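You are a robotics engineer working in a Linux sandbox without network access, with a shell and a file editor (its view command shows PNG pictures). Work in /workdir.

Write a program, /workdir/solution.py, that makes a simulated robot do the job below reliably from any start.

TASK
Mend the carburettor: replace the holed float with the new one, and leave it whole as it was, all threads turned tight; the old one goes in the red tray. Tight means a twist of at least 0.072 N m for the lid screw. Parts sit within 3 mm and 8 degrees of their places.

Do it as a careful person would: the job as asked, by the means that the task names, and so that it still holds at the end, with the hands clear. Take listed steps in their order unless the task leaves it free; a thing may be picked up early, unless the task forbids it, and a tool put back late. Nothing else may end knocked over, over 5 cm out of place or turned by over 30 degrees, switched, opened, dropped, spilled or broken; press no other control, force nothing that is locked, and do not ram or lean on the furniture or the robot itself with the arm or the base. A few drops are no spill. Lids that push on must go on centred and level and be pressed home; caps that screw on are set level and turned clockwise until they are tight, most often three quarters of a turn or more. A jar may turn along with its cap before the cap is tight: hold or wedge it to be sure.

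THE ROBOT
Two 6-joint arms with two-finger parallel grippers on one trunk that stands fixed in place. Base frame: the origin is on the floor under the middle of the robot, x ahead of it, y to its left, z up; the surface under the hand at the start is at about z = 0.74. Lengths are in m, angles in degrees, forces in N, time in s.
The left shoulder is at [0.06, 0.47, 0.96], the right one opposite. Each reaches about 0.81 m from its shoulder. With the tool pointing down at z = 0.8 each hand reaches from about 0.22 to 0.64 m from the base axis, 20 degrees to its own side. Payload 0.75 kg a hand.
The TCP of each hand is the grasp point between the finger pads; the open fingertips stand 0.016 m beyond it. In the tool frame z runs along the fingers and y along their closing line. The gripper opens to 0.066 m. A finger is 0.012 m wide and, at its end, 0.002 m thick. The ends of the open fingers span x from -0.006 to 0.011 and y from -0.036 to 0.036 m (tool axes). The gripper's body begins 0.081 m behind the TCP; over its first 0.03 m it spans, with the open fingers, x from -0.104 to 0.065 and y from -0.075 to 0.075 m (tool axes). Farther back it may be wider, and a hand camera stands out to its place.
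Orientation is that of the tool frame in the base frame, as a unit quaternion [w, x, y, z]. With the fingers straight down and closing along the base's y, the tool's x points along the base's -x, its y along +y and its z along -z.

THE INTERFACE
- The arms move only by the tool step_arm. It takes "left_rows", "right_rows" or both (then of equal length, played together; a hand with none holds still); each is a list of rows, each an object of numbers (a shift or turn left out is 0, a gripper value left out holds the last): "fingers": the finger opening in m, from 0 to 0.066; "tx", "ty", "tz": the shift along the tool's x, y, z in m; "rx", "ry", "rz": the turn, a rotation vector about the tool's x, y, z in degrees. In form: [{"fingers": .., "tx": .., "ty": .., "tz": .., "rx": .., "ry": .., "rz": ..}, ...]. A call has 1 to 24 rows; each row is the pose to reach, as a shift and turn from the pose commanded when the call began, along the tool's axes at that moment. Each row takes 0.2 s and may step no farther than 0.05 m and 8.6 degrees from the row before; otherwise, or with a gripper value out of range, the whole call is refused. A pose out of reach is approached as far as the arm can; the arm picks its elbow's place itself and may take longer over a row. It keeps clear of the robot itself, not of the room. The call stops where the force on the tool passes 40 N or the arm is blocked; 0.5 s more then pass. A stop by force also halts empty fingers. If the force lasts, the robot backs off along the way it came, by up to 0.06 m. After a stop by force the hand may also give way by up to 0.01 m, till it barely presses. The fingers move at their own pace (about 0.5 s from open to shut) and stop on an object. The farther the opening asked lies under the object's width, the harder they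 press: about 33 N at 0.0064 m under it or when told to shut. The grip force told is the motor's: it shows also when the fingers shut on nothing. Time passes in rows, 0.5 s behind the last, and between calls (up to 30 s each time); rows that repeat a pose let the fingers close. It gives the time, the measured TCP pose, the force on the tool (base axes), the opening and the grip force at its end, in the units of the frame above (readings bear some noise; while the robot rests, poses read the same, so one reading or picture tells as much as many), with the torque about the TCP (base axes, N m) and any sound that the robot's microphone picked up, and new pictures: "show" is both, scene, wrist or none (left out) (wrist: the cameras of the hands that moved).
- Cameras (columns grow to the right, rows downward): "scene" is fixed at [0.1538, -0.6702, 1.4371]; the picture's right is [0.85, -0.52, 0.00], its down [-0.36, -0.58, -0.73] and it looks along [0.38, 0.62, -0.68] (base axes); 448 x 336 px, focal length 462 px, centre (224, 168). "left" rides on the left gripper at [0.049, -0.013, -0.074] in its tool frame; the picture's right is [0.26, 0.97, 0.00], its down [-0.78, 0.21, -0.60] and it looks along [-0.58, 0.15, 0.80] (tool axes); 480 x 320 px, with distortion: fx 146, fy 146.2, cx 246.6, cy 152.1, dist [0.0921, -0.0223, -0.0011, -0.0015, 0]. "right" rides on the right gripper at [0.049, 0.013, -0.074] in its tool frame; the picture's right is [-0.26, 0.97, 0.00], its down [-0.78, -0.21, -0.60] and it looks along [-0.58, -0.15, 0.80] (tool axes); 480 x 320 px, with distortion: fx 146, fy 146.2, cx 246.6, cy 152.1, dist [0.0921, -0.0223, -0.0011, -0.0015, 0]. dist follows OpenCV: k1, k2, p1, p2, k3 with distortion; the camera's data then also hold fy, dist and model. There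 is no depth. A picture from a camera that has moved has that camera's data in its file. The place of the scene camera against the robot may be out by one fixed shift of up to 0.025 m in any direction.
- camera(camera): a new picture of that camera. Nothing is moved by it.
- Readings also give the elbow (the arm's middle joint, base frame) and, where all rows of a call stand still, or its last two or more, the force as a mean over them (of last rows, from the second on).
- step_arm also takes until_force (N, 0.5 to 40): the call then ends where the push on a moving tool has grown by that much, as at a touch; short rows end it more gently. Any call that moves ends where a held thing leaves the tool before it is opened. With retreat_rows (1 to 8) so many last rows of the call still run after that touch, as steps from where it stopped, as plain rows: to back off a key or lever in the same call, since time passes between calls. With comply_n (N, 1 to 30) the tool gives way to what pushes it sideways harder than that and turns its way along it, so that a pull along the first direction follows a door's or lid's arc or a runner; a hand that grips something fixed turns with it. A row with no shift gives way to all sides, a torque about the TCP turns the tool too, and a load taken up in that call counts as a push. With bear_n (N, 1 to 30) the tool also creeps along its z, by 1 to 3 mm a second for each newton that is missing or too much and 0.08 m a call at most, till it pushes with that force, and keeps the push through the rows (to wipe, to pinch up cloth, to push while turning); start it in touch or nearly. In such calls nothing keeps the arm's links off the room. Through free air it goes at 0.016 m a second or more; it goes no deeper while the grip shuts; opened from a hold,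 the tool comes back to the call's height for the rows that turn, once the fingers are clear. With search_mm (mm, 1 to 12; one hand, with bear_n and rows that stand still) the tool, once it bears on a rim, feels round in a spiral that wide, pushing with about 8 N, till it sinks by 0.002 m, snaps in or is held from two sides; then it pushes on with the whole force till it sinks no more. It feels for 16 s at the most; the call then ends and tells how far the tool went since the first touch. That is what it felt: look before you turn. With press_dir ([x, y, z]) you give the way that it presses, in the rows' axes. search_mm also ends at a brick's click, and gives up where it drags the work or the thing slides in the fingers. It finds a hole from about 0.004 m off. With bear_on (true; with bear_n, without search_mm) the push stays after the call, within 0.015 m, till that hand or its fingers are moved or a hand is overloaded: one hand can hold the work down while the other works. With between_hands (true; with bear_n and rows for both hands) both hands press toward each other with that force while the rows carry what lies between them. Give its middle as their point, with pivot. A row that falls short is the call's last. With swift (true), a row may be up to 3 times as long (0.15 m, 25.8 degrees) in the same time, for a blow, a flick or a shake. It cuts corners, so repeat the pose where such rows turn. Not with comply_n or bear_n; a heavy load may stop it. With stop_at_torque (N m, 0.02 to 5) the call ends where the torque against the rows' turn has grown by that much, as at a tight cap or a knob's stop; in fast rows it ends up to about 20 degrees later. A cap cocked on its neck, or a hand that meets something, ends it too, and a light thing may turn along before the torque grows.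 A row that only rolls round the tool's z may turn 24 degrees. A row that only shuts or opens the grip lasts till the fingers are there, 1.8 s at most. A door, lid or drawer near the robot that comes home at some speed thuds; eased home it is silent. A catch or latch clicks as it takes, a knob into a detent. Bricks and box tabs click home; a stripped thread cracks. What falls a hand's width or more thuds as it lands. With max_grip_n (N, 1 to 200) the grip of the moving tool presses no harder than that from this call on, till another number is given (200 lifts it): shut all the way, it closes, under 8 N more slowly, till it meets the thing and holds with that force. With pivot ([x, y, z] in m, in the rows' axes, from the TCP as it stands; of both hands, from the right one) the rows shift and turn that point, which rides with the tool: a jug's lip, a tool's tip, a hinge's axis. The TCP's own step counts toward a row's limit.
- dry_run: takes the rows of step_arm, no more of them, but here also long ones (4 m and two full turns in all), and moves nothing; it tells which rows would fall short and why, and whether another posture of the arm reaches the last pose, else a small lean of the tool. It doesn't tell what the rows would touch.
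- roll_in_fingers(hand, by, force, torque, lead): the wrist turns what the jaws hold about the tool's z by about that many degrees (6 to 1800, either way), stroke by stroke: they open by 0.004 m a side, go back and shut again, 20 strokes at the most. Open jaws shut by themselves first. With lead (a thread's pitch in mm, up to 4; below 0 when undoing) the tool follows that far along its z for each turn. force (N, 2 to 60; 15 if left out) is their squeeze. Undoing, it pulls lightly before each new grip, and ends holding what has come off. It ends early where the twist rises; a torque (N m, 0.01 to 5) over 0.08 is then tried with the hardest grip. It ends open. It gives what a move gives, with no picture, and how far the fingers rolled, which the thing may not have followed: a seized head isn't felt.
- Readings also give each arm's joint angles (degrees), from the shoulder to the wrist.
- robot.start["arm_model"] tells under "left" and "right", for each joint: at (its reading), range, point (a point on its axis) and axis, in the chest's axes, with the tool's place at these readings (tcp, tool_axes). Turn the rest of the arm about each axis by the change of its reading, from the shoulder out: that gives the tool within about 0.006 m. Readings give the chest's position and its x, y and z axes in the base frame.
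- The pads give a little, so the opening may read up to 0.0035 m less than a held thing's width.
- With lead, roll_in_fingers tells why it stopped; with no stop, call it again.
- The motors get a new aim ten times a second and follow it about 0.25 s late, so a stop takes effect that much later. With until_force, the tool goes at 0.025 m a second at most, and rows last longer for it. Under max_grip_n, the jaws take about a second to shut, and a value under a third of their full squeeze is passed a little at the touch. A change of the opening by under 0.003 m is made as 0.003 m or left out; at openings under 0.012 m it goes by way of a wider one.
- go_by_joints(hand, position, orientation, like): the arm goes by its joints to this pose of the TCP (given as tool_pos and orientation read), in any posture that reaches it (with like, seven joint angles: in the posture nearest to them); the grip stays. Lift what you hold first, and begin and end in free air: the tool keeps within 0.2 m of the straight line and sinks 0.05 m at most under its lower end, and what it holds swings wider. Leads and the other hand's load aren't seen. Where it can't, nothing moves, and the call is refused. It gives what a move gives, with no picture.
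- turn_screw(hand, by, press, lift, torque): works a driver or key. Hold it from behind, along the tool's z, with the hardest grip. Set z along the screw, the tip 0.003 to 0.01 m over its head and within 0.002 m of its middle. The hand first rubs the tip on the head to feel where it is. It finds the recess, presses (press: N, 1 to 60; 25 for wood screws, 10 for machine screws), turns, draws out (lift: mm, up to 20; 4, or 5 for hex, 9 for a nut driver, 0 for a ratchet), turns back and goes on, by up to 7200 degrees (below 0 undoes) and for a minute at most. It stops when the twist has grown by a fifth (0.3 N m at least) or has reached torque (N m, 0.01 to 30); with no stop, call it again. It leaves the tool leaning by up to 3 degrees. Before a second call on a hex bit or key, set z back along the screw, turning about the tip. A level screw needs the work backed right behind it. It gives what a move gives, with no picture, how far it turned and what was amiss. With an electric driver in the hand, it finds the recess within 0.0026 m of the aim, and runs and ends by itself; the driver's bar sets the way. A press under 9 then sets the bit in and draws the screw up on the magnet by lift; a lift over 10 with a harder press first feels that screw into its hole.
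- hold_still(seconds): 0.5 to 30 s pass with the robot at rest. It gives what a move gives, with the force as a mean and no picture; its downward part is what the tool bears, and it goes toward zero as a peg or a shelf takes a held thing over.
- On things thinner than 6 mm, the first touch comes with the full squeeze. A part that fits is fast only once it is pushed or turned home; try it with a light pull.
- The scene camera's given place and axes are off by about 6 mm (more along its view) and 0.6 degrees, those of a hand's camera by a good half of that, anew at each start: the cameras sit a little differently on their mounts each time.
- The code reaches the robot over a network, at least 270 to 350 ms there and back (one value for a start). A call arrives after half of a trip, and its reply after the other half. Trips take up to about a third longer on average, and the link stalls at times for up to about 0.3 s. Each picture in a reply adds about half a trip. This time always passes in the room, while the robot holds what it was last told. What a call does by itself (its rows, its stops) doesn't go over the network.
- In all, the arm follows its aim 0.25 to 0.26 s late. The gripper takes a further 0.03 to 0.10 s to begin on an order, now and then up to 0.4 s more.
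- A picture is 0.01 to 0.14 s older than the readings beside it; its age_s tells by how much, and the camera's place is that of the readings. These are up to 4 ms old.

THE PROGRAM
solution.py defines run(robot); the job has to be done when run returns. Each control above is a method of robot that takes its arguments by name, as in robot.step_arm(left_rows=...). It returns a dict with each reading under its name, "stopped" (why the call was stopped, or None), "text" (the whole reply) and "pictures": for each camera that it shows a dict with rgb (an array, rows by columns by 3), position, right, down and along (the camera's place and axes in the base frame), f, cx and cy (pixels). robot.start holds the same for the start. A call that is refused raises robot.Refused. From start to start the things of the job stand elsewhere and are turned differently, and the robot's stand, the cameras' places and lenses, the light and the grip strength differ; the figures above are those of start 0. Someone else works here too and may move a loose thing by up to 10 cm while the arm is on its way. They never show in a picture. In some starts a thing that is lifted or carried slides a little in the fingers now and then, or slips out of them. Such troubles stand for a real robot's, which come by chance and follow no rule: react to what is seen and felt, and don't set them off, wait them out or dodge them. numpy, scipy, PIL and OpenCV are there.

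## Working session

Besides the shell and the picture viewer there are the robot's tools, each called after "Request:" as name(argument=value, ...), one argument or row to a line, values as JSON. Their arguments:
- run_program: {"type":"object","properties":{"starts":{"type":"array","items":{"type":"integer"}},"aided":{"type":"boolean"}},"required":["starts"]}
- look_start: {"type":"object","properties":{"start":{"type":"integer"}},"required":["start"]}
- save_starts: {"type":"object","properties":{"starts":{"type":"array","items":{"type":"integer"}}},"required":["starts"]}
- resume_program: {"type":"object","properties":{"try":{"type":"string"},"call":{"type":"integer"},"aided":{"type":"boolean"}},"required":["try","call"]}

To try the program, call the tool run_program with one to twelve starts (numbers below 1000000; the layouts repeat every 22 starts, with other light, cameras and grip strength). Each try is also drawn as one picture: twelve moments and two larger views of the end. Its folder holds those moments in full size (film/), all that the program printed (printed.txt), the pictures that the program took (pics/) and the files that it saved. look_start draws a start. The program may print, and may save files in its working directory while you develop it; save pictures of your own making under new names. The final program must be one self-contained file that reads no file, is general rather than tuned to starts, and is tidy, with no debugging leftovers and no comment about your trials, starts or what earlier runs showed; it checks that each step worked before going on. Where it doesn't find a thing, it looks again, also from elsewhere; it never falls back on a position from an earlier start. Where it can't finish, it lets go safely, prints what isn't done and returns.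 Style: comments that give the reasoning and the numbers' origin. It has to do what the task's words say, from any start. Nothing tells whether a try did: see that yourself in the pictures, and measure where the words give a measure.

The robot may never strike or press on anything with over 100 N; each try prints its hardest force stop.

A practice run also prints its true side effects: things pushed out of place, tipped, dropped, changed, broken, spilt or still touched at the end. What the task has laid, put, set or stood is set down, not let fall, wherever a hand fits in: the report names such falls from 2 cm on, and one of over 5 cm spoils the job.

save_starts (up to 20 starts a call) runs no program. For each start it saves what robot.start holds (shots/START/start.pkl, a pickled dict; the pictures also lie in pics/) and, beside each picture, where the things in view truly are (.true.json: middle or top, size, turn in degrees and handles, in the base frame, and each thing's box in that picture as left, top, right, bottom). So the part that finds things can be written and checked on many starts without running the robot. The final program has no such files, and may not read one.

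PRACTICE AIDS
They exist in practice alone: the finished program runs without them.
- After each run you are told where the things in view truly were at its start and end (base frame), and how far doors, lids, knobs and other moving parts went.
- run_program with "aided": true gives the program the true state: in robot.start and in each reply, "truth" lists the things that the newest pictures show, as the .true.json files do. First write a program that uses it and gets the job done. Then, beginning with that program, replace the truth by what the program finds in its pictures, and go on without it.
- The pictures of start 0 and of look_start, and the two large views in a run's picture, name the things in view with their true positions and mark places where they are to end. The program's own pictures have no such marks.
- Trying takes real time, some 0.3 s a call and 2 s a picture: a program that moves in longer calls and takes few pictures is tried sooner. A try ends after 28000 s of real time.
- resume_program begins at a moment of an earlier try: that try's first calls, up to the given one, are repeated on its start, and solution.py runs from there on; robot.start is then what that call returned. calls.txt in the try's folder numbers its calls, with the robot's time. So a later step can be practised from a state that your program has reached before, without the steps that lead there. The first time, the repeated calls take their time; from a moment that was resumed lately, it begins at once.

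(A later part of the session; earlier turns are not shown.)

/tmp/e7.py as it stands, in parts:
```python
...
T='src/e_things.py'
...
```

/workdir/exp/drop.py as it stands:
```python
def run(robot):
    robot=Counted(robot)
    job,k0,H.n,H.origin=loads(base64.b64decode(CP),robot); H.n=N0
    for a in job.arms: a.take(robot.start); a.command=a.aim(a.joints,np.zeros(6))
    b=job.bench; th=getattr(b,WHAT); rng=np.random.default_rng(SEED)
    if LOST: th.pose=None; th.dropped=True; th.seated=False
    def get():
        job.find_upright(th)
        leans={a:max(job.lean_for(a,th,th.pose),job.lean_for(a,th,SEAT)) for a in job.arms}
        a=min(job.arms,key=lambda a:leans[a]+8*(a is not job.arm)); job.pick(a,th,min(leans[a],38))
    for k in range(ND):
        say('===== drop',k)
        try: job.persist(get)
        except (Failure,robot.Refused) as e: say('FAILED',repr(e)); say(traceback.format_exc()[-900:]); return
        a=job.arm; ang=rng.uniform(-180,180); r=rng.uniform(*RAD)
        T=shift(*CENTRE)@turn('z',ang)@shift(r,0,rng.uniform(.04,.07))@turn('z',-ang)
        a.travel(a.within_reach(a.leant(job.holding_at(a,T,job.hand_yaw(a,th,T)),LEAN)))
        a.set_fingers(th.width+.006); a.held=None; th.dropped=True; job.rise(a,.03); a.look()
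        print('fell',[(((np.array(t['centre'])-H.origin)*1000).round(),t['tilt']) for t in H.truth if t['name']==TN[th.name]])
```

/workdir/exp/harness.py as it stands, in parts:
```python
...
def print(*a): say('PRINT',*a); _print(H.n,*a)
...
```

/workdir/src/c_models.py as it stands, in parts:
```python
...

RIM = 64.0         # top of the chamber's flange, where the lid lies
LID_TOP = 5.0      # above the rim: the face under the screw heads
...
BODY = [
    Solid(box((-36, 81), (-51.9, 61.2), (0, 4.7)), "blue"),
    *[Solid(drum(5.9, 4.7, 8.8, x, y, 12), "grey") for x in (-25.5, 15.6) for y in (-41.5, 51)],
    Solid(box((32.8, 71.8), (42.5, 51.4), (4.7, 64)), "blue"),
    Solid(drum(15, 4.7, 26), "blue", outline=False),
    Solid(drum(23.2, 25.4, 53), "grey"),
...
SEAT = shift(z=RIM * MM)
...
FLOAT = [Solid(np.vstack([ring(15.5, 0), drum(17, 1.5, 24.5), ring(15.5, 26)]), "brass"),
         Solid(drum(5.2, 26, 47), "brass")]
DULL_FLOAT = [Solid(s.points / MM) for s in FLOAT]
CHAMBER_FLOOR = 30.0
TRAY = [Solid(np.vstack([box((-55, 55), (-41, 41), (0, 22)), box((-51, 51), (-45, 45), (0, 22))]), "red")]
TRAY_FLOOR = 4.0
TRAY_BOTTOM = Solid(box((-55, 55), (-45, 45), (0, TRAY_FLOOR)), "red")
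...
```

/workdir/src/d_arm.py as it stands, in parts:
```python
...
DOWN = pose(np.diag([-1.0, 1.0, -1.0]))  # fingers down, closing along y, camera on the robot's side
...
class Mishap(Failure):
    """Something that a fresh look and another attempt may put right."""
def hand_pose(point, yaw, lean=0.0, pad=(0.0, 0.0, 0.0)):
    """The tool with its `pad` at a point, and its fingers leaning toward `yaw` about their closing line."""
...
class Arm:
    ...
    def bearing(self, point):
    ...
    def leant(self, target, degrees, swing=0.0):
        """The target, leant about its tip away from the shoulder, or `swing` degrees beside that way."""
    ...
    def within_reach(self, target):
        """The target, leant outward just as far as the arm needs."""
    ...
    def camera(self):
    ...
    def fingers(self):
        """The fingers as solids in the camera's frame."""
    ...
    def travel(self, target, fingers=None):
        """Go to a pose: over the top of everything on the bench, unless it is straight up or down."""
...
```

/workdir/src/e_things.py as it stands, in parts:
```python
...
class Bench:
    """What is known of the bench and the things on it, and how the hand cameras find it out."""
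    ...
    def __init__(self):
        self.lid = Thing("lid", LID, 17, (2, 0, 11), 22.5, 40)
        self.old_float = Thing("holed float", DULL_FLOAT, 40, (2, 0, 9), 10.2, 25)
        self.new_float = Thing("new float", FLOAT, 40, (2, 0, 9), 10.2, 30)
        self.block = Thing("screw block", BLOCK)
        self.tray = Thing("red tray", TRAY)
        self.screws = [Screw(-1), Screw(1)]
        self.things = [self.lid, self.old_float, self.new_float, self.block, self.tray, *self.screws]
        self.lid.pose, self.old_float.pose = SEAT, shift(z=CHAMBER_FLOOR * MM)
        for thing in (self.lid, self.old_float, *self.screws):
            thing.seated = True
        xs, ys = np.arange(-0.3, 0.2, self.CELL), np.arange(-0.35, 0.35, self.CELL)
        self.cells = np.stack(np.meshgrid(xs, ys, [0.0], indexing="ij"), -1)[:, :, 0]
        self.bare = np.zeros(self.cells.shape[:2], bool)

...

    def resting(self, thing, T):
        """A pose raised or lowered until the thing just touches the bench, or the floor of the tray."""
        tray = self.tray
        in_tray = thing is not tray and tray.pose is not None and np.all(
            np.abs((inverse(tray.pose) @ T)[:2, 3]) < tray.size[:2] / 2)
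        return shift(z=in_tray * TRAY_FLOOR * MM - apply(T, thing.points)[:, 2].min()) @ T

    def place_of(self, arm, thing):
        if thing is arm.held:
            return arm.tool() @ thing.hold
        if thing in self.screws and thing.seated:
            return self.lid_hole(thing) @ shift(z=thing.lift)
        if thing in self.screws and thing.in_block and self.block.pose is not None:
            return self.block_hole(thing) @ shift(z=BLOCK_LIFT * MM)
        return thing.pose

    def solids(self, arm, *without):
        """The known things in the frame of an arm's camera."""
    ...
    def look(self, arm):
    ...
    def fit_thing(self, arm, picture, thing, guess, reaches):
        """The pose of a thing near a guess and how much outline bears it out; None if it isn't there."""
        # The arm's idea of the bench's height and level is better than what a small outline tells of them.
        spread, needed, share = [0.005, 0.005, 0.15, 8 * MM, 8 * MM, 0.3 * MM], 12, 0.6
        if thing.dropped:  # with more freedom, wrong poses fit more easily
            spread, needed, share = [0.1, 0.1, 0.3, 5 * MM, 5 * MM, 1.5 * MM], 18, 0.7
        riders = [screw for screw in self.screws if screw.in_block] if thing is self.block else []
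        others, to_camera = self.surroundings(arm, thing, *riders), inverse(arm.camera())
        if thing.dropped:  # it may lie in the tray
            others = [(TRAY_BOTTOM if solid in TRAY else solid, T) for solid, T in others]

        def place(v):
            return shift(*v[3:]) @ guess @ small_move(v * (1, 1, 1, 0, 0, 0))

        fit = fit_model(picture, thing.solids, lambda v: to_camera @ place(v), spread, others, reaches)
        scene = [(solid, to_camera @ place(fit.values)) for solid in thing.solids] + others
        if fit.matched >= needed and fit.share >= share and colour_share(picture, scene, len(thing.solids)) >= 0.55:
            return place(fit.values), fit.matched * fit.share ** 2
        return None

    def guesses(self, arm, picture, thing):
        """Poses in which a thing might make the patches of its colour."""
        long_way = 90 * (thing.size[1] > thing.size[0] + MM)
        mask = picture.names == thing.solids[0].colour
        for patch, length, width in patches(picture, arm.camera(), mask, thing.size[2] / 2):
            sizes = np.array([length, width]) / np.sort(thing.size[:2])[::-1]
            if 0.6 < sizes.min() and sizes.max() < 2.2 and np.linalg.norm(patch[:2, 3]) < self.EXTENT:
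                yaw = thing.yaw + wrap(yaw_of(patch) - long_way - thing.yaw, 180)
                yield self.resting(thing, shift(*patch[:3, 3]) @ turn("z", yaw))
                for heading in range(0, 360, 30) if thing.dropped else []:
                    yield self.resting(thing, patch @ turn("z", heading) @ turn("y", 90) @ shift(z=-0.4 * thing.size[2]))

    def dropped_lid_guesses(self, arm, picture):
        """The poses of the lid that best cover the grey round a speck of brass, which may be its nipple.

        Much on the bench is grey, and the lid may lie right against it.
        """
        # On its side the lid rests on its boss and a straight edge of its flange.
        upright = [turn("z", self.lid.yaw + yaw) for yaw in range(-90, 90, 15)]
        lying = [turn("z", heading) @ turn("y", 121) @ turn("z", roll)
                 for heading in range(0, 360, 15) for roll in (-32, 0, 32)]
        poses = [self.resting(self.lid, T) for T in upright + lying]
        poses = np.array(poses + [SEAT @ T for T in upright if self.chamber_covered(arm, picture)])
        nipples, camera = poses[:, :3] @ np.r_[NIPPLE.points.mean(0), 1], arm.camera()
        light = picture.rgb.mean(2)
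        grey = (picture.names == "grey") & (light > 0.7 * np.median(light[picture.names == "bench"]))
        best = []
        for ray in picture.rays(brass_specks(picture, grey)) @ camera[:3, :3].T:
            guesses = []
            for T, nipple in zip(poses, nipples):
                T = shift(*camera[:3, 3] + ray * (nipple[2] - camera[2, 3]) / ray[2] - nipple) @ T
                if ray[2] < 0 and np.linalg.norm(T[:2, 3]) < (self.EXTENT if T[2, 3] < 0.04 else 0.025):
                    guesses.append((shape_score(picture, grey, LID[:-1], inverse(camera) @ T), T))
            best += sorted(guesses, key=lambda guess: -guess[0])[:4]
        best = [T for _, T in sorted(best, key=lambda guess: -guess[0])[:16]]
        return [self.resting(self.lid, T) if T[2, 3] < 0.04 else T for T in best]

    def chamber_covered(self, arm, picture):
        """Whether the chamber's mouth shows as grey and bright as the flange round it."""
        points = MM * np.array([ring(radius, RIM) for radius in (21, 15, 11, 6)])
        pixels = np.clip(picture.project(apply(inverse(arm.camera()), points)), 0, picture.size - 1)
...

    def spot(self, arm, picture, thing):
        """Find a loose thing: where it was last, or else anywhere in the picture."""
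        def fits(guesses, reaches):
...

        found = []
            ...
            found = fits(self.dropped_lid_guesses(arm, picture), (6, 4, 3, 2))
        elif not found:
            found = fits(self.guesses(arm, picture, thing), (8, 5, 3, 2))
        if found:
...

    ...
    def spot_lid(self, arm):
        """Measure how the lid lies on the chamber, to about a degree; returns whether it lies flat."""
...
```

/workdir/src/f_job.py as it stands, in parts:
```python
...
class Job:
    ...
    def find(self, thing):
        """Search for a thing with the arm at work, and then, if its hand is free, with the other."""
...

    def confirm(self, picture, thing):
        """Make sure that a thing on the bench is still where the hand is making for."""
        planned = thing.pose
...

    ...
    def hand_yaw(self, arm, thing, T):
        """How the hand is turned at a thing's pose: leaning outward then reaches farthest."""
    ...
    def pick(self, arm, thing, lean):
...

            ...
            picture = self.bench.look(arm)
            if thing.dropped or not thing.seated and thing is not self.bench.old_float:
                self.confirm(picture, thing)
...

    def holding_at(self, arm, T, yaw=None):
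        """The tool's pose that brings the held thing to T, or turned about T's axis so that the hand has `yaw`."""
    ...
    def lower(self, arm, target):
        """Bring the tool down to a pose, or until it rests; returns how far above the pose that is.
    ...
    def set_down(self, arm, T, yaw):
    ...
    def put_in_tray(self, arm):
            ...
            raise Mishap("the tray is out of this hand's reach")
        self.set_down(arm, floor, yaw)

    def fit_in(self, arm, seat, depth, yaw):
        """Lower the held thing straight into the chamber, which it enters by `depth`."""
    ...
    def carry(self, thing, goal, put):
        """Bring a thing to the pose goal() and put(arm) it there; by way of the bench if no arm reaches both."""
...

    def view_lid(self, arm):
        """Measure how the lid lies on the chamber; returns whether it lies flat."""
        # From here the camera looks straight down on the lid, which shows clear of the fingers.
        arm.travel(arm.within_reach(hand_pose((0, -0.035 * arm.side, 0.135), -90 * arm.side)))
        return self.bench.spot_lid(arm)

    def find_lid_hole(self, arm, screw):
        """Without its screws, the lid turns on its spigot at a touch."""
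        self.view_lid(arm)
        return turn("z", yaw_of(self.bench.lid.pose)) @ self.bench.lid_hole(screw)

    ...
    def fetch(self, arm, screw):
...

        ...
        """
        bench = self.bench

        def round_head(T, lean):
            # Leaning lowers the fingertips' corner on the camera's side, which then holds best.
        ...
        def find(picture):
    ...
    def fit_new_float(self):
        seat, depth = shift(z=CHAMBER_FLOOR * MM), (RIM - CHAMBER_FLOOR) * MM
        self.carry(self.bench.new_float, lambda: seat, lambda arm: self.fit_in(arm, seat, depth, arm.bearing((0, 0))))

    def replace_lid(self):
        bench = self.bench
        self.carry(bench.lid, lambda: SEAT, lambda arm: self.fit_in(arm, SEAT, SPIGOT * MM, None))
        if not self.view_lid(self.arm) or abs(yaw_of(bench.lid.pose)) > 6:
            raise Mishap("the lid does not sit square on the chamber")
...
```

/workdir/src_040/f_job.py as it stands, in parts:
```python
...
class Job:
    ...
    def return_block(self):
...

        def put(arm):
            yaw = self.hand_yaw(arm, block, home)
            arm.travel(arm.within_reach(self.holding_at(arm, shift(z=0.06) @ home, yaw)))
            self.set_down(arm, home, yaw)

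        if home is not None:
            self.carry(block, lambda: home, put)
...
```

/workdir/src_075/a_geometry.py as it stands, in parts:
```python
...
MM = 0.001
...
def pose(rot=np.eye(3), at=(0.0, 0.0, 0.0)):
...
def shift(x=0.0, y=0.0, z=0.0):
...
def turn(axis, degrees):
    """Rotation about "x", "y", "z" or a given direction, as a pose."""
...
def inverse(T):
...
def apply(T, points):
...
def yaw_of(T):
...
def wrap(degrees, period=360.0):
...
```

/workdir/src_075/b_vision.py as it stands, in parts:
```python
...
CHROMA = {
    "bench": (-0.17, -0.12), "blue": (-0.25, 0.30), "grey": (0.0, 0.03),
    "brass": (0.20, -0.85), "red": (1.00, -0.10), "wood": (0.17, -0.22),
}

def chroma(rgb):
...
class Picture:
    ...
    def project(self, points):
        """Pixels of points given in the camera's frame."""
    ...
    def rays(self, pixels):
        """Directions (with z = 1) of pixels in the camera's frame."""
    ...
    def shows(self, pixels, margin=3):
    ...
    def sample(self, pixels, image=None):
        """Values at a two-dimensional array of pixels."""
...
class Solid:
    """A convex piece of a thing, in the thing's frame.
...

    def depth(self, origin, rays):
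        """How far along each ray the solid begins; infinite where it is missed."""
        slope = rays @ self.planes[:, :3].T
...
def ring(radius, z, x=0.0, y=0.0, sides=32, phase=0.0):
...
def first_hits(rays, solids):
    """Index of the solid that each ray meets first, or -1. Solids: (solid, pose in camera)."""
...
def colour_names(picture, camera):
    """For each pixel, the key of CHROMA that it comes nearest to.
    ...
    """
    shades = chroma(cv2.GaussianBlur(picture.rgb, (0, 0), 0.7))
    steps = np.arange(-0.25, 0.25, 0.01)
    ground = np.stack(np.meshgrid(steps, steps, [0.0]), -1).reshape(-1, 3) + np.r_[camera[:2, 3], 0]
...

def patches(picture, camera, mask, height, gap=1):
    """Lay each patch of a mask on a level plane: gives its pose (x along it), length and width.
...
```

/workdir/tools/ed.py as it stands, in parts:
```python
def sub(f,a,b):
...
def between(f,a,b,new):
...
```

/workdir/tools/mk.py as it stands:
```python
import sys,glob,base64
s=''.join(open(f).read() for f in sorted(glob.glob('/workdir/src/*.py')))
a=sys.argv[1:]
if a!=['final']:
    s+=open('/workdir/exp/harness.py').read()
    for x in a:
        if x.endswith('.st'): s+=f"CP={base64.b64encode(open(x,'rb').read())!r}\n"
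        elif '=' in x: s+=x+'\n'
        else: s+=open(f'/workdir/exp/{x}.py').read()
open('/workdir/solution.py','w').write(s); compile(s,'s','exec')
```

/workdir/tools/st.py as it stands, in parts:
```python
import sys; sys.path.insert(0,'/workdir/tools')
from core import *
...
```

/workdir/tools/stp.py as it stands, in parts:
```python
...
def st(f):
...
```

View /workdir/view/a.png

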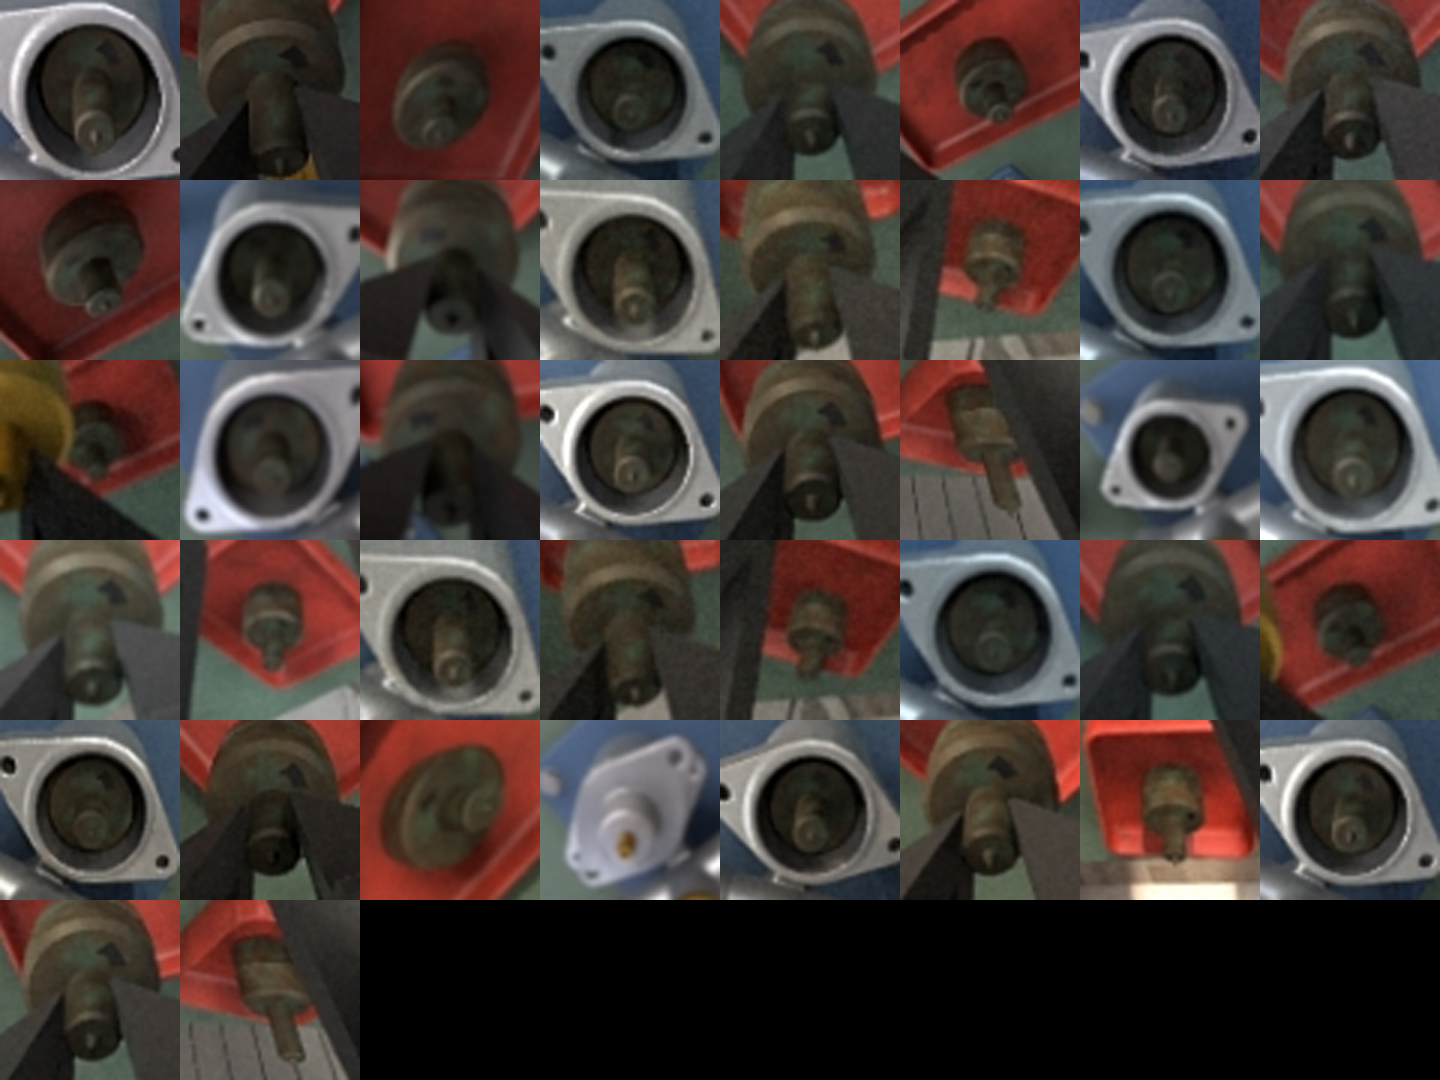

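```bash
cd /workdir && cat > /tmp/e.py <<'EOF'
import sys; sys.path.insert(0,'/workdir/tools')
from ed import *
sub('src/c_models.py','DULL_FLOAT = [Solid(s.points / MM) for s in FLOAT]\nCHAMBER_FLOOR = 30.0\n',
 'DULL_FLOAT = [Solid(s.points / MM, "wood") for s in FLOAT]  # tarnished to a brown\nCHAMBER_FLOOR = 30.0\nFLOAT_SEAT = shift(z=CHAMBER_FLOOR * MM)\n')
sub('src/e_things.py','SEAT, shift(z=CHAMBER_FLOOR * MM)','SEAT, FLOAT_SEAT')
between('src/e_things.py','    def resting(self','    def place_of(self','''    def resting(self, thing, T):
        """A pose raised or lowered until the thing just touches the bench, the base plate or the tray's floor."""
        floors = [(BODY[0], np.eye(4))]
        if thing is not self.tray and self.tray.pose is not None:
            floors.append((TRAY_BOTTOM, self.tray.pose))
        from_above = shift(-T[0, 3], -T[1, 3], -1)
        _, depth = first_hits(np.array([[0, 0, -1]]), [(solid, from_above @ at) for solid, at in floors])
        return shift(z=max(1 - depth[0], 0) - apply(T, thing.points)[:, 2].min()) @ T

''')
between('src/e_things.py','    def chamber_covered(self','    def spot(self','''    def in_chamber(self, arm, picture):
        """Which thing shows in the chamber's mouth, by its colour against that of the flange; None if it is empty."""
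        points = MM * np.array([ring(radius, RIM) for radius in (21, 14, 10, 6)])
        pixels = picture.project(apply(inverse(arm.camera()), points))
        if not picture.shows(pixels).all() or first_hits(picture.rays(pixels[-1]), arm.fingers())[0].max() >= 0:
            return None
        colours = picture.sample(pixels)
        light, yellow = colours.mean(2), -chroma(colours)[..., 1]
        yellower = np.percentile(yellow[1:], 65) - np.median(yellow[0])
        if yellower > 0.11:
            return self.new_float if yellower > 0.45 else self.old_float
        return self.lid if np.median(light[1:]) > np.median(light[0]) / 2 else None

''')
sub('src/e_things.py','''        poses = np.array(poses + [SEAT @ T for T in upright if self.chamber_covered(arm, picture)])
''','''        poses = np.array(poses + [SEAT @ T for T in upright] * (self.in_chamber(arm, picture) is self.lid))
''')
sub('src/e_things.py','''        elif not found:
            found = fits(self.guesses''','''        elif thing.dropped and self.in_chamber(arm, picture) is thing:
            found = [(FLOAT_SEAT, 1)]
        elif not found:
            found = fits(self.guesses''')
between('src/f_job.py','        seat, depth = shift(z=CHAMBER_FLOOR','    def replace_lid','''        def put(arm):
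            self.fit_in(arm, FLOAT_SEAT, (RIM - CHAMBER_FLOOR) * MM, arm.bearing((0, 0)))

        self.carry(self.bench.new_float, lambda: FLOAT_SEAT, put)

''')
EOF
python /tmp/e.py; cat tools/st.py | head -20; cat > tools/t17.py <<'EOF'
from stp import *
from collections import defaultdict
R=defaultdict(list)
for run in sorted(glob.glob('runs/076_start*'))+sorted(glob.glob('runs/068_start*')):
    if run in('runs/068_start2','runs/068_start41'): continue
    for f in sorted(glob.glob(run+'/p*.st')):
        b,arm,p,truth,origin=st(f)
        if arm.held or not p.located: continue
        kind='lid' if b.lid.seated else 'old' if b.old_float.seated else 'new' if b.new_float.seated else 'empty'
        points = MM * np.array([ring(radius, RIM) for radius in (21, 14, 10, 6)])
        pixels = p.project(apply(inverse(arm.camera()), points))
        if not p.shows(pixels).all() or first_hits(p.rays(pixels[-1]), arm.fingers())[0].max() >= 0: continue
        c=p.sample(pixels); light,yellow=c.mean(2),-chroma(c)[...,1]
        cam=arm.camera()[:3,3]-(0,0,.064); ang=np.degrees(np.arctan2(np.hypot(*cam[:2]),cam[2]))
        r=b.in_chamber(arm,p)
        R[kind,ang<35].append((np.percentile(yellow[1:],65)-np.median(yellow[0]),np.median(light[1:])/np.median(light[0]),ang,r and r.name,f))
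np.set_printoptions(precision=2)
from collections import Counter
for k,v in sorted(R.items()):
    a=np.array([x[:3] for x in v]); print(k,len(v),np.percentile(a[:,0],[0,10,50,90,100]),np.percentile(a[:,1],[0,10,50,90,100]),Counter(x[3] for x in v))
EOF
./py tools/t17.py
```

```text
import sys; sys.path.insert(0,'/workdir/tools')
from core import *
import io,zlib
def loads(b,robot=None):
    class U(pickle.Unpickler):
        def persistent_load(s,i): return robot if i=='robot' else globals()[i]
    return U(io.BytesIO(zlib.decompress(b))).load()
def state(run,n):
    f=glob.glob(f'/workdir/runs/{run:03d}_*/p{n:04d}.st')[0]
    b,arm,attrs,truth,origin=loads(open(f,'rb').read())
    p=Picture.__new__(Picture); p.__dict__.update(attrs); p.rgb=cv2.imread(f[:-2]+'png')[:,:,::-1].astype(np.float32)
    p.names=colour_names(p,arm.camera())
    return b,arm,p,truth,origin
def around(p,T,r=30):
    u,v=p.project(T[:3,3][None])[0].astype(int)
    return (max(u-r,0),max(v-r,0),u+r,v+r)
('empty', np.False_) 19 [-0.05 -0.05 -0.03 -0.01  0.02] [0.15 0.22 0.34 0.49 0.52] Counter({None: 18, 'lid': 1})
('empty', np.True_) 13 [-0.04 -0.02 -0.02  0.02  0.02] [0.2  0.28 0.33 0.54 0.58] Counter({None: 10, 'lid': 3})
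('lid', np.False_) 42 [-0.02 -0.01 -0.    0.01  0.01] [0.87 1.08 1.17 1.24 2.68] Counter({'lid': 42})
('lid', np.True_) 187 [-0.02  0.01  0.02  0.02  0.04] [0.66 0.92 1.   1.07 2.71] Counter({'lid': 187})
('new', np.False_) 12 [0.27 0.52 0.73 0.9  0.93] [0.28 0.31 0.45 0.57 0.6 ] Counter({'new float': 11, 'holed float': 1})
('old', np.False_) 3 [0.19 0.19 0.19 0.2  0.2 ] [0.27 0.27 0.28 0.3  0.31] Counter({'holed float': 3})
('old', np.True_) 25 [0.16 0.18 0.19 0.2  0.21] [0.22 0.24 0.29 0.34 0.35] Counter({'holed float': 25})
```

```bash
cd /workdir && cat > /tmp/e.py <<'EOF'
import sys; sys.path.insert(0,'/workdir/tools')
from ed import *
sub('src/e_things.py','> np.median(light[0]) / 2 else None','> 0.6 * np.median(light[0]) else None')
between('src/e_things.py','    def resting(self','    def place_of(self','''    def in_tray(self, T):
        return self.tray.pose is not None and TRAY_BOTTOM.lies_under((inverse(self.tray.pose) @ T)[:3, 3])

    def resting(self, thing, T):
        """A pose raised or lowered until the thing just touches the bench, the base plate or the tray's floor."""
        floor = 0.0
        if thing.width:
            floor = TRAY_FLOOR if self.in_tray(T) else PLATE_TOP * BODY[0].lies_under(T[:3, 3])
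        return shift(z=floor * MM - apply(T, thing.points)[:, 2].min()) @ T

''')
sub('src/b_vision.py','''    def depth(self, origin, rays):
''','''    def lies_under(self, point):
        return bool(np.isfinite(self.depth(np.r_[point[:2], 1.0], np.array([[0, 0, -1]]))[0]))

    def depth(self, origin, rays):
''')
sub('src/c_models.py','''RIM = 64.0 ''','''PLATE_TOP = 4.7    # of the blue base plate
RIM = 64.0 ''')
s=open('/workdir/src/c_models.py').read()
for a in ('(0, 4.7)','5.9, 4.7,','(4.7, 64)','15, 4.7,'): s=s.replace(a,a.replace('4.7','PLATE_TOP'))
open('/workdir/src/c_models.py','w').write(s)
sub('src/e_things.py','''        if thing.dropped:  # it may lie in the tray
''','''        if self.in_tray(guess):
''')
sub('src/f_job.py','if thing.dropped or not thing.seated and thing is not self.bench.old_float:','if not thing.seated:')
sub('src/f_job.py','''        self.set_down(arm, floor, yaw)
''','''        self.set_down(arm, floor, yaw)
        self.confirm(bench.look(arm), bench.old_float)
''')
sub('src/f_job.py','''        bench = self.bench
        self.carry(bench.old_float, lambda: bench.tray.pose, self.put_in_tray)
''','''        bench, thing = self.bench, self.bench.old_float
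        if thing.dropped:
            self.find(thing)
        if not bench.in_tray(thing.pose):
            self.carry(thing, lambda: bench.tray.pose, self.put_in_tray)
''')
sub('src/f_job.py','''        self.carry(self.bench.new_float, lambda: FLOAT_SEAT, put)
''','''        bench, thing = self.bench, self.bench.new_float
        self.carry(thing, lambda: FLOAT_SEAT, put)
        self.over_chamber(self.arm)
        if bench.in_chamber(self.arm, bench.look(self.arm)) is not thing:
            thing.seated, thing.dropped = False, True
            raise Mishap("the new float does not show in the chamber")
''')
sub('src/f_job.py','''    def view_lid(self, arm):
        """Measure how the lid lies on the chamber; returns whether it lies flat."""
        # From here the camera looks straight down on the lid, which shows clear of the fingers.
        arm.travel(arm.within_reach(hand_pose((0, -0.035 * arm.side, 0.135), -90 * arm.side)))
        return self.bench.spot_lid(arm)

''','')
sub('src/f_job.py','''    def confirm(self, picture, thing):
''','''    def over_chamber(self, arm):
        """Go to where the camera looks straight down on the chamber, which then shows clear of the fingers."""
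        arm.travel(arm.within_reach(hand_pose((0, -0.035 * arm.side, 0.135), -90 * arm.side)))

    def confirm(self, picture, thing):
''')
sub('src/f_job.py','''        self.view_lid(arm)
''','''        self.over_chamber(arm)
        self.bench.spot_lid(arm)
''')
sub('src/f_job.py','''        if not self.view_lid(self.arm) or''','''        self.over_chamber(self.arm)
        if not bench.spot_lid(self.arm) or''')
EOF
python /tmp/e.py; python tools/mk.py runs/076_start1/cp04_204.st N0=204 'WHAT="old_float"' LOST=0 SEED=1 ND=8 'RAD=(.001,.02)' 'CENTRE=(0,0,.03)' LEAN=3 drop
```

```text
(no output)
```

Request:
resume_program(
  try="076_start1",
  call=204,
  aided=true,
)

```text
start 1: the program ran to its end; ended at 672 s after 99 calls; force stops 0; side effects: none; picture: runs/079_start1/film.png
truly, at the start (base frame, m): new float middle [0.557, 0.128, 0.766], turned -132.0 degrees; float chamber lid middle [0.483, -0.09, 0.821], turned -90.0 degrees; red tray top [0.468, 0.036, 0.744], turned 7.0 degrees; cross screwdriver middle [0.407, -0.251, 0.755], turned 80.0 degrees; screw block middle [0.483, -0.251, 0.746], turned -81.0 degrees; red tray middle [0.468, 0.036, 0.751], turned -173.0 degrees; finned head middle [0.398, -0.45, 0.755], turned -90.0 degrees; new barrel middle [0.556, -0.465, 0.778], turned -90.0 degrees; carburettor leaflet middle [0.752, -0.12, 0.873], turned -74.0 degrees
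truly, at the end (base frame, m): new float middle [0.557, 0.128, 0.766], turned -132.0 degrees; float chamber lid middle [0.364, -0.104, 0.761], turned -91.0 degrees; lid screw middle [0.484, -0.269, 0.752], turned -72.0 degrees; lid screw middle [0.479, -0.234, 0.751], turned 119.0 degrees; holed float middle [0.501, -0.086, 0.832], turned -95.0 degrees; red tray top [0.468, 0.036, 0.744], turned 7.0 degrees; new barrel middle [0.556, -0.465, 0.778], turned -90.0 degrees; screw block middle [0.482, -0.251, 0.746], turned -81.0 degrees; finned head middle [0.398, -0.45, 0.755], turned -90.0 degrees; cross screwdriver middle [0.407, -0.251, 0.755], turned 80.0 degrees; black plug cap middle [0.568, -0.575, 0.761], turned -90.0 degrees; new piston middle [0.483, -0.575, 0.762], turned -90.0 degrees; carburettor leaflet middle [0.752, -0.12, 0.873], turned -74.0 degrees; head nut middle [0.326, -0.56, 0.754], turned -90.0 degrees; head nut middle [0.326, -0.607, 0.754], turned -90.0 degrees; head nut middle [0.326, -0.654, 0.754], turned -90.0 degrees
220 fell [(array([18.,  4., 92.]), 0)]
303 FAILED Failure('the holed float is nowhere to be seen')
```

```bash
cd /workdir && cat > /tmp/e.py <<'EOF'
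import sys; sys.path.insert(0,'/workdir/tools')
from ed import *
between('src/e_things.py','    def guesses(self','    def dropped_lid_guesses','''    def guesses(self, arm, picture, thing):
        """Poses in which a thing might make the patches of its colour."""
        long_way = 90 * (thing.size[1] > thing.size[0] + MM)
        mask = picture.names == thing.solids[0].colour
        for floor, extent in [(0, self.EXTENT)] + [(RIM * MM, 0.04)] * thing.dropped:
            for patch, length, width in patches(picture, arm.camera(), mask, floor + thing.size[2] / 2):
                sizes = np.array([length, width]) / np.sort(thing.size[:2])[::-1]
                if 0.6 < sizes.min() and sizes.max() < 2.2 and np.linalg.norm(patch[:2, 3]) < extent:
                    yaw = thing.yaw + wrap(yaw_of(patch) - long_way - thing.yaw, 180)
                    lying = [turn("z", heading) @ turn("y", 90) @ shift(z=-0.4 * thing.size[2])
                             for heading in range(0, 360, 30)]
                    for T in [turn("z", yaw)] + lying * thing.dropped:
                        yield shift(z=floor) @ self.resting(thing, shift(*patch[:3, 3]) @ T, on_bench=floor > 0)

''')
between('src/e_things.py','    def resting(self','    def place_of(self','''    def resting(self, thing, T, floor=0.0):
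        """A pose raised or lowered until the thing just touches the bench, the base plate, the tray or a `floor`."""
        if thing.width and not floor:
            floor = MM * (TRAY_FLOOR if self.in_tray(T) else PLATE_TOP * BODY[0].lies_under(T[:3, 3]))
        return shift(z=floor - apply(T, thing.points)[:, 2].min()) @ T

''')
sub('src/e_things.py','shift(z=floor) @ self.resting(thing, shift(*patch[:3, 3]) @ T, on_bench=floor > 0)','self.resting(thing, shift(*patch[:3, 3]) @ T, floor)')
EOF
python /tmp/e.py; python tools/mk.py runs/076_start1/cp04_204.st N0=204 'WHAT="old_float"' LOST=0 SEED=1 ND=8 'RAD=(.001,.02)' 'CENTRE=(0,0,.03)' LEAN=3 drop
```

```text
(no output)
```

Request:
resume_program(
  try="076_start1",
  call=204,
  aided=true,
)

```text
start 1: the program ran to its end; ended at 667 s after 94 calls; force stops 0; side effects: none; picture: runs/080_start1/film.png
truly, at the start (base frame, m): new float middle [0.557, 0.128, 0.766], turned -132.0 degrees; float chamber lid middle [0.483, -0.09, 0.821], turned -90.0 degrees; red tray top [0.468, 0.036, 0.744], turned 7.0 degrees; cross screwdriver middle [0.407, -0.251, 0.755], turned 80.0 degrees; screw block middle [0.483, -0.251, 0.746], turned -81.0 degrees; red tray middle [0.468, 0.036, 0.751], turned -173.0 degrees; finned head middle [0.398, -0.45, 0.755], turned -90.0 degrees; new barrel middle [0.556, -0.465, 0.778], turned -90.0 degrees; carburettor leaflet middle [0.752, -0.12, 0.873], turned -74.0 degrees
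truly, at the end (base frame, m): new float middle [0.557, 0.128, 0.766], turned -132.0 degrees; float chamber lid middle [0.364, -0.104, 0.761], turned -91.0 degrees; lid screw middle [0.484, -0.269, 0.752], turned -72.0 degrees; lid screw middle [0.479, -0.234, 0.751], turned 119.0 degrees; holed float middle [0.523, -0.061, 0.816], turned -82.0 degrees; red tray top [0.468, 0.036, 0.744], turned 7.0 degrees; new barrel middle [0.556, -0.465, 0.778], turned -90.0 degrees; screw block middle [0.482, -0.251, 0.746], turned -81.0 degrees; finned head middle [0.398, -0.45, 0.755], turned -90.0 degrees; cross screwdriver middle [0.407, -0.251, 0.755], turned 80.0 degrees; black plug cap middle [0.568, -0.575, 0.761], turned -90.0 degrees; new piston middle [0.483, -0.575, 0.762], turned -90.0 degrees; carburettor leaflet middle [0.752, -0.12, 0.873], turned -74.0 degrees; head nut middle [0.326, -0.56, 0.754], turned -90.0 degrees; head nut middle [0.326, -0.607, 0.754], turned -90.0 degrees; head nut middle [0.326, -0.654, 0.754], turned -90.0 degrees
220 fell [(array([40., 29., 76.]), 56)]
298 FAILED Failure('the holed float is nowhere to be seen')
```

```bash
cd /workdir && python tools/mk.py runs/076_start1/cp04_204.st N0=204 'WHAT="old_float"' LOST=0 SEED=2 ND=6 'RAD=(.001,.03)' 'CENTRE=(-.09,.09,.02)' LEAN=12 drop
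```

```text
(no output)
```

Request:
resume_program(
  try="076_start1",
  call=204,
  aided=true,
)

```text
start 1: the program ran to its end; ended at 664 s after 94 calls; force stops 0; side effects: cb float old on the floor; cb float old was dropped, not set down; picture: runs/081_start1/film.png
truly, at the start (base frame, m): new float middle [0.557, 0.128, 0.766], turned -132.0 degrees; float chamber lid middle [0.483, -0.09, 0.821], turned -90.0 degrees; red tray top [0.468, 0.036, 0.744], turned 7.0 degrees; cross screwdriver middle [0.407, -0.251, 0.755], turned 80.0 degrees; screw block middle [0.483, -0.251, 0.746], turned -81.0 degrees; red tray middle [0.468, 0.036, 0.751], turned -173.0 degrees; finned head middle [0.398, -0.45, 0.755], turned -90.0 degrees; new barrel middle [0.556, -0.465, 0.778], turned -90.0 degrees; carburettor leaflet middle [0.752, -0.12, 0.873], turned -74.0 degrees
truly, at the end (base frame, m): new float middle [0.557, 0.128, 0.766], turned -132.0 degrees; float chamber lid middle [0.364, -0.104, 0.761], turned -91.0 degrees; lid screw middle [0.484, -0.269, 0.752], turned -72.0 degrees; lid screw middle [0.479, -0.234, 0.751], turned 119.0 degrees; red tray top [0.468, 0.036, 0.744], turned 7.0 degrees; new barrel middle [0.556, -0.465, 0.778], turned -90.0 degrees; screw block middle [0.482, -0.251, 0.746], turned -81.0 degrees; finned head middle [0.398, -0.45, 0.755], turned -90.0 degrees; cross screwdriver middle [0.407, -0.251, 0.755], turned 80.0 degrees; black plug cap middle [0.568, -0.575, 0.761], turned -90.0 degrees; new piston middle [0.483, -0.575, 0.762], turned -90.0 degrees; carburettor leaflet middle [0.752, -0.12, 0.873], turned -74.0 degrees; head nut middle [0.326, -0.56, 0.754], turned -90.0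 degrees; head nut middle [0.326, -0.607, 0.754], turned -90.0 degrees; head nut middle [0.326, -0.654, 0.754], turned -90.0 degrees; top end leaflet middle [0.747, -0.7, 0.873], turned -90.0 degrees
220 fell []
298 FAILED Failure('the holed float is nowhere to be seen')
```

```bash
cd /workdir && grep -v ' look ' runs/081_start1/log.txt | cut -c1-150 | head -90
```

```text
 204      0  ===== drop 0
 204      0  > pick right holed float 0
 213    480   grip 0.0104 32.7 [ 3.1  2.4 79. ] yaw 41 lean 0.1 [3.9 0.  9. ]
 220    494  PRINT fell []
 220    494  ===== drop 1
 220    494  > search right holed float
 222    497   spot False holed float
 224    500   spot False holed float
 226    505   spot False holed float
 228    509   spot False holed float
 230    513   spot False holed float
 232    517   spot False holed float
 234    521   spot False holed float
 236    526   spot False holed float
 238    532   spot False holed float
 240    538   spot False holed float
 240    538  > park right
 241    543  > calibrate left
 248    553   mount [ 1.5  0.2 -0.7] 0.89
 249    553   carb True left [475.  -93.  738.3] [-0.1  0.1  0.1  0.9  1.3 -1.5]
 256    566  > search left holed float
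 258    570   spot False holed float
 260    573   spot False holed float
 262    578   spot False holed float
 264    581   spot False holed float
 266    586   spot False holed float
 268    589   spot False holed float
 270    594   spot False holed float
 272    598   spot False holed float
 274    604   spot False holed float
 276    609   spot False holed float
 276    609  > park left
 278    618  > search right holed float
 280    622   spot False holed float
 282    626   spot False holed float
 284    630   spot False holed float
 286    634   spot False holed float
 288    639   spot False holed float
 290    642   spot False holed float
 292    647   spot False holed float
 294    652   spot False holed float
 296    657   spot False holed float
 298    663   spot False holed float
 298    663  FAILED Failure('the holed float is nowhere to be seen')
 298    663  Traceback (most recent call last):
  File "solution.py", line 2062, in run
    try: job.persist(get)
         ~~~~~~~~~~~^^^^^
  File "solution.py", line 1358, in persist
    return step(*arguments)
  File "solution.py", line 2057, in get
    job.find_upright(th)
    ~~~~~~~~~~~~~~~~^^^^
  File "solution.py", line 1557, in find_upright
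    self.find(thing)
    ~~~~~~~~~^^^^^^^
  File "solution.py", line 1339, in find
    raise Failure(f"the {thing.name} is nowhere to be seen")
<run_path>.Failure: the holed float is nowhere to be seen
```

```bash
cd /workdir && python - <<'EOF'
s=open('exp/drop.py').read()
s=s.replace("""        a.travel(a.within_reach(a.leant(job.holding_at(a,T,job.hand_yaw(a,th,T)),LEAN)))
""","""        if LAY and k%2:
            lean=turn('z',a.bearing((0,0))+90*a.side+rng.uniform(-20,20))@turn('y',-52)
            t=a.within_reach(job.holding_at(a,b.resting(th,pose((lean@DOWN@th.hold)[:3,:3],T[:3,3]))))
            a.travel(shift(z=.02)@t); job.lower(a,t)
        else: a.travel(a.within_reach(a.leant(job.holding_at(a,T,job.hand_yaw(a,th,T)),LEAN)))
""")
open('exp/drop.py','w').write(s)
EOF
python tools/mk.py runs/076_start1/cp04_204.st N0=204 'WHAT="old_float"' LOST=0 SEED=2 ND=7 LAY=1 'RAD=(.001,.015)' 'CENTRE=(-.10,.09,0.)' LEAN=0 drop
```

```text
(no output)
```

Request:
resume_program(
  try="076_start1",
  call=204,
  aided=true,
)

```text
start 1: the program ran to its end; ended at 914 s after 216 calls; force stops 0; side effects: none; picture: runs/082_start1/film.png
truly, at the start (base frame, m): new float middle [0.557, 0.128, 0.766], turned -132.0 degrees; float chamber lid middle [0.483, -0.09, 0.821], turned -90.0 degrees; red tray top [0.468, 0.036, 0.744], turned 7.0 degrees; cross screwdriver middle [0.407, -0.251, 0.755], turned 80.0 degrees; screw block middle [0.483, -0.251, 0.746], turned -81.0 degrees; red tray middle [0.468, 0.036, 0.751], turned -173.0 degrees; finned head middle [0.398, -0.45, 0.755], turned -90.0 degrees; new barrel middle [0.556, -0.465, 0.778], turned -90.0 degrees; carburettor leaflet middle [0.752, -0.12, 0.873], turned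 -74.0 degrees
truly, at the end (base frame, m): new float middle [0.557, 0.128, 0.766], turned -132.0 degrees; float chamber lid middle [0.363, -0.105, 0.761], turned -91.0 degrees; lid screw middle [0.484, -0.269, 0.752], turned -72.0 degrees; lid screw middle [0.479, -0.234, 0.751], turned 119.0 degrees; holed float middle [0.336, 0.023, 0.766], turned -26.0 degrees; red tray top [0.468, 0.036, 0.744], turned 7.0 degrees; new barrel middle [0.556, -0.465, 0.778], turned -90.0 degrees; screw block middle [0.482, -0.251, 0.746], turned -81.0 degrees; cross screwdriver middle [0.407, -0.251, 0.755], turned 80.0 degrees; finned head middle [0.398, -0.45, 0.755], turned -90.0 degrees; black plug cap middle [0.568, -0.575, 0.761], turned -90.0 degrees; new piston middle [0.483, -0.575, 0.762], turned -90.0 degrees; carburettor leaflet middle [0.752, -0.12, 0.873], turned -74.0 degrees; head nut middle [0.326, -0.56, 0.754], turned -90.0 degrees; head nut middle [0.326, -0.607, 0.754], turned -90.0 degrees; top end leaflet middle [0.747, -0.7, 0.873], turned -90.0 degrees
220 fell [(array([-85.,  45.,  17.]), 90)]
240 Trying again: the holed float has been moved.
252 Trying again: the holed float has been moved.
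276 Trying again: the holed float has been moved.
300 Trying again: the holed float has been moved.
420 FAILED Failure('the holed float is nowhere to be seen')
```

```bash
cd /workdir && grep -v ' look ' runs/082_start1/log.txt | cut -c1-150 | uniq -f2 -c | head -90
```

```text
      1  204      0  ===== drop 0
      1  204      0  > pick right holed float 0
      1  213    480   grip 0.0104 32.8 [ 2.9  3.2 79. ] yaw 41 lean 0.0 [4.2 0.  9. ]
      1  220    494  PRINT fell [(array([-85.,  45.,  17.]), 90)]
      1  220    494  ===== drop 1
      1  220    494  > search right holed float
      6  223    499   spot False holed float
      1  235    524   spot True holed float est [-84.7  45.2  15.5] y-5 t94 ERR [ 0.3  0.2 -1.5] true y89 t90
      1  238    529   spot True holed float est [-84.8  45.6  15.8] y-4 t93 ERR [ 0.2  0.6 -1.2] true y89 t90
      1  238    529  > stand_up holed float
      1  240    533   spot True holed float est [ -11.3 -148.7   19.1] y-73 t86 ERR [  73.7 -193.7    2.1] true y89 t90
      1  240    533  PRINT Trying again: the holed float has been moved.
      1  240    533  > free_hand
      1  242    538  > search right holed float
      1  245    543   spot False holed float
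      1  247    546   spot True holed float est [-85.2  45.6  17.9] y5 t88 ERR [-0.2  0.6  0.9] true y89 t90
      1  250    552   spot True holed float est [-84.8  45.6  15.5] y3 t93 ERR [ 0.2  0.6 -1.5] true y89 t90
      1  250    552  > stand_up holed float
      1  252    555   spot True holed float est [ -11.3 -148.1   19.4] y-74 t85 ERR [  73.7 -193.1    2.4] true y89 t90
      1  252    555  PRINT Trying again: the holed float has been moved.
      1  252    555  > free_hand
      1  254    561  > search right holed float
      7  257    566   spot False holed float
      1  271    594   spot True holed float est [-85.   45.3  15.4] y-7 t94 ERR [ 0.   0.3 -1.6] true y89 t90
      1  274    599   spot True holed float est [-84.9  45.7  15.2] y2 t95 ERR [ 0.1  0.7 -1.8] true y89 t90
      1  274    599  > stand_up holed float
      1  276    602   spot True holed float est [ -11.1 -148.9   19. ] y-74 t86 ERR [  73.9 -193.9    2. ] true y89 t90
      1  276    602  PRINT Trying again: the holed float has been moved.
      1  276    602  > free_hand
      1  278    607  > search right holed float
      7  281    612   spot False holed float
      1  295    640   spot True holed float est [-85.   45.3  15.8] y-6 t93 ERR [-0.   0.3 -1.2] true y89 t90
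      1  298    646   spot True holed float est [-85.   45.6  15.3] y-1 t94 ERR [ 0.   0.6 -1.7] true y89 t90
      1  298    646  > stand_up holed float
      1  300    648   spot True holed float est [ -11.6 -148.9   18.4] y-106 t87 ERR [  73.4 -193.9    1.4] true y89 t90
      1  300    648  PRINT Trying again: the holed float has been moved.
      1  300    648  > free_hand
      1  302    653  > search right holed float
      7  305    658   spot False holed float
      1  319    687   spot True holed float est [-85.2  45.3  15.9] y7 t93 ERR [-0.2  0.3 -1.1] true y89 t90
      1  322    692   spot True holed float est [-84.7  45.7  15.7] y-6 t93 ERR [ 0.3  0.7 -1.3] true y89 t90
      1  322    692  > stand_up holed float
      1  324    695   spot True holed float est [-84.8  45.9  14.7] y-2 t95 ERR [ 0.2  0.9 -2.3] true y89 t90
      1  324    695   free [-145.  105.    0.]
      1  335    724   down to z 6.9 off [1.2 2.8 3.6] fz 3.1 elbow 49
      1  336    726   down to z 4.9 off [1.  4.2 5.2] fz 4.3 elbow 48
      1  336    726   lowered 1.2
      1  338    731   down to z 54.8 off [2.1 2.2 1.6] fz -3.4 elbow 44
      1  338    731  > search right holed float
     11  342    740   spot False holed float
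      1  362    787  > park right
      1  363    792  > calibrate left
      1  370    802   mount [ 1.5  0.2 -0.7] 0.88
      1  371    802   carb True left [474.9 -94.2 739.1] [ 0.1  0.1  0.1  0.7  1.1 -1.1]
      1  378    816  > search left holed float
     10  380    819   spot False holed float
      1  398    859  > park left
      1  400    867  > search right holed float
     10  402    872   spot False holed float
      1  420    913  FAILED Failure('the holed float is nowhere to be seen')
      1  420    913  Traceback (most recent call last):
      1   File "solution.py", line 2063, in run
      2     try: job.persist(get)
      1   File "solution.py", line 1358, in persist
      1     return step(*arguments)
      1   File "solution.py", line 2058, in get
      2     job.find_upright(th)
      1   File "solution.py", line 1557, in find_upright
      2     self.find(thing)
      1   File "solution.py", line 1339, in find
      1     raise Failure(f"the {thing.name} is nowhere to be seen")
      1 <run_path>.Failure: the holed float is nowhere to be seen
      1 
```

```bash
cd /workdir && cat > /tmp/e.py <<'EOF'
import sys; sys.path.insert(0,'/workdir/tools')
from ed import *
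sub('src/b_vision.py','''"wood": (0.17, -0.22),
''','''"wood": (0.17, -0.22), "tarnish": (0.0, -0.20),
''')
sub('src/c_models.py','"wood") for s in FLOAT]  # tarnished to a brown','"tarnish") for s in FLOAT]')
between('src/b_vision.py','    shades = chroma(cv2.GaussianBlur(picture.rgb, (0, 0), 0.7))\n    steps','def patches','''    smooth = cv2.GaussianBlur(picture.rgb, (0, 0), 0.7)
    steps = np.arange(-0.25, 0.25, 0.01)
    ground = np.stack(np.meshgrid(steps, steps, [0.0]), -1).reshape(-1, 3) + np.r_[camera[:2, 3], 0]
    pixels = picture.project(apply(inverse(camera), ground))
    samples = picture.sample(pixels[None], smooth)[0][picture.shows(pixels)]
    samples = samples[chroma(samples).sum(1) < -0.08]  # greenish ones only
    bench, light = np.array(CHROMA["bench"]), 0.0
    for radius in (0.2, 0.12, 0.07, 0.07):
        near = samples[np.linalg.norm(chroma(samples) - bench, axis=1) < radius]
        if len(near):
            bench, light = np.median(chroma(near), 0), np.median(near.mean(1))
    palette = np.array(list(CHROMA.values())) - CHROMA["bench"] + bench
    distances = np.linalg.norm(chroma(smooth)[:, :, None] - palette, axis=3)
    distances[smooth.mean(2) > 0.85 * light, list(CHROMA).index("tarnish")] = np.inf  # it is dark, too
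    return np.array(list(CHROMA))[np.argmin(distances, 2)]


''')
EOF
python /tmp/e.py; sed -n 1,12p tools/t11.py; cat > tools/t18.py <<'EOF'
from stp import *
run=sys.argv[1]; what=sys.argv[2]; ims=[]; res=[]
for f in sorted(glob.glob(f'runs/{run}/p*.st'))[int(sys.argv[3]):]:
    b,arm,p,truth,origin=st(f)
    th=getattr(b,what); th.solids=getattr(Bench(),what).solids
    if arm.held or not th.dropped: continue
    p.names=colour_names(p,arm.camera())
    t=[np.array(t['centre'])-origin for t in truth if t['name']==th.name]
    if t: last=t[0]
    c=p.project(apply(inverse(arm.camera()),last)); vis=p.shows(c,20) and first_hits(p.rays(c[None]),arm.fingers())[0][0]<0
    t0=time.time(); r=b.spot(arm,p,th); e=(apply(th.pose,(0,0,.026))-last)*1000 if r else None
    bad=r and np.linalg.norm(e)>6
    res.append((vis,r,bool(bad)))
    if vis and not r or bad:
        print(f,vis,r,e,round(time.time()-t0,1))
        g=np.stack(np.meshgrid(np.arange(-30,30),np.arange(-30,30)),-1)+(c if not bad else p.project(apply(inverse(arm.camera()),th.pose[:3,3]))).round()
        col={'bench':(60,120,60),'blue':(0,0,255),'grey':(128,128,128),'brass':(255,220,0),'red':(255,0,0),'wood':(255,170,120),'tarnish':(0,0,0)}
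        nm=np.zeros_like(p.rgb)
        for k,v in col.items(): nm[p.names==k]=v
        ims.append(cv2.resize(np.hstack([p.sample(g),p.sample(g,nm)]),None,fx=3,fy=3,interpolation=cv2.INTER_NEAREST))
from collections import Counter; print(Counter((bool(a),b,c) for a,b,c in res))
while len(ims)%4 or not ims: ims.append(np.zeros((180,360,3)))
cv2.imwrite('view/a.png',np.vstack([np.hstack(ims[i:i+4]) for i in range(0,min(len(ims),24),4)])[:,:,::-1].clip(0,255).astype(np.uint8))
EOF
./py tools/t18.py 082_start1 old_float 0
```

```text
from stp import *
import sys
def upgrade(b):
    n=Bench()
    for a,c in zip(b.things,n.things):
        for k in ('solids','points','foot','size','radius'): setattr(a,k,getattr(c,k))
        a.__dict__.setdefault('dropped',False)
if __name__=='__main__':
  ims=[]
  for f in sorted(glob.glob(f'runs/{sys.argv[1]}/p*.st')):
    n=int(f[-7:-3])
    if not int(sys.argv[2])<=n<=int(sys.argv[3]): continue
runs/082_start1/p0235.st True False None 0.4
runs/082_start1/p0252.st True False None 0.0
runs/082_start1/p0271.st True False None 0.0
runs/082_start1/p0276.st True False None 0.0
runs/082_start1/p0295.st True False None 0.5
runs/082_start1/p0300.st True False None 0.0
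runs/082_start1/p0319.st True False None 0.4
runs/082_start1/p0324.st True False None 0.0
Counter({(False, False, False): 49, (True, True, False): 20, (True, False, False): 8, (False, True, False): 1})
```

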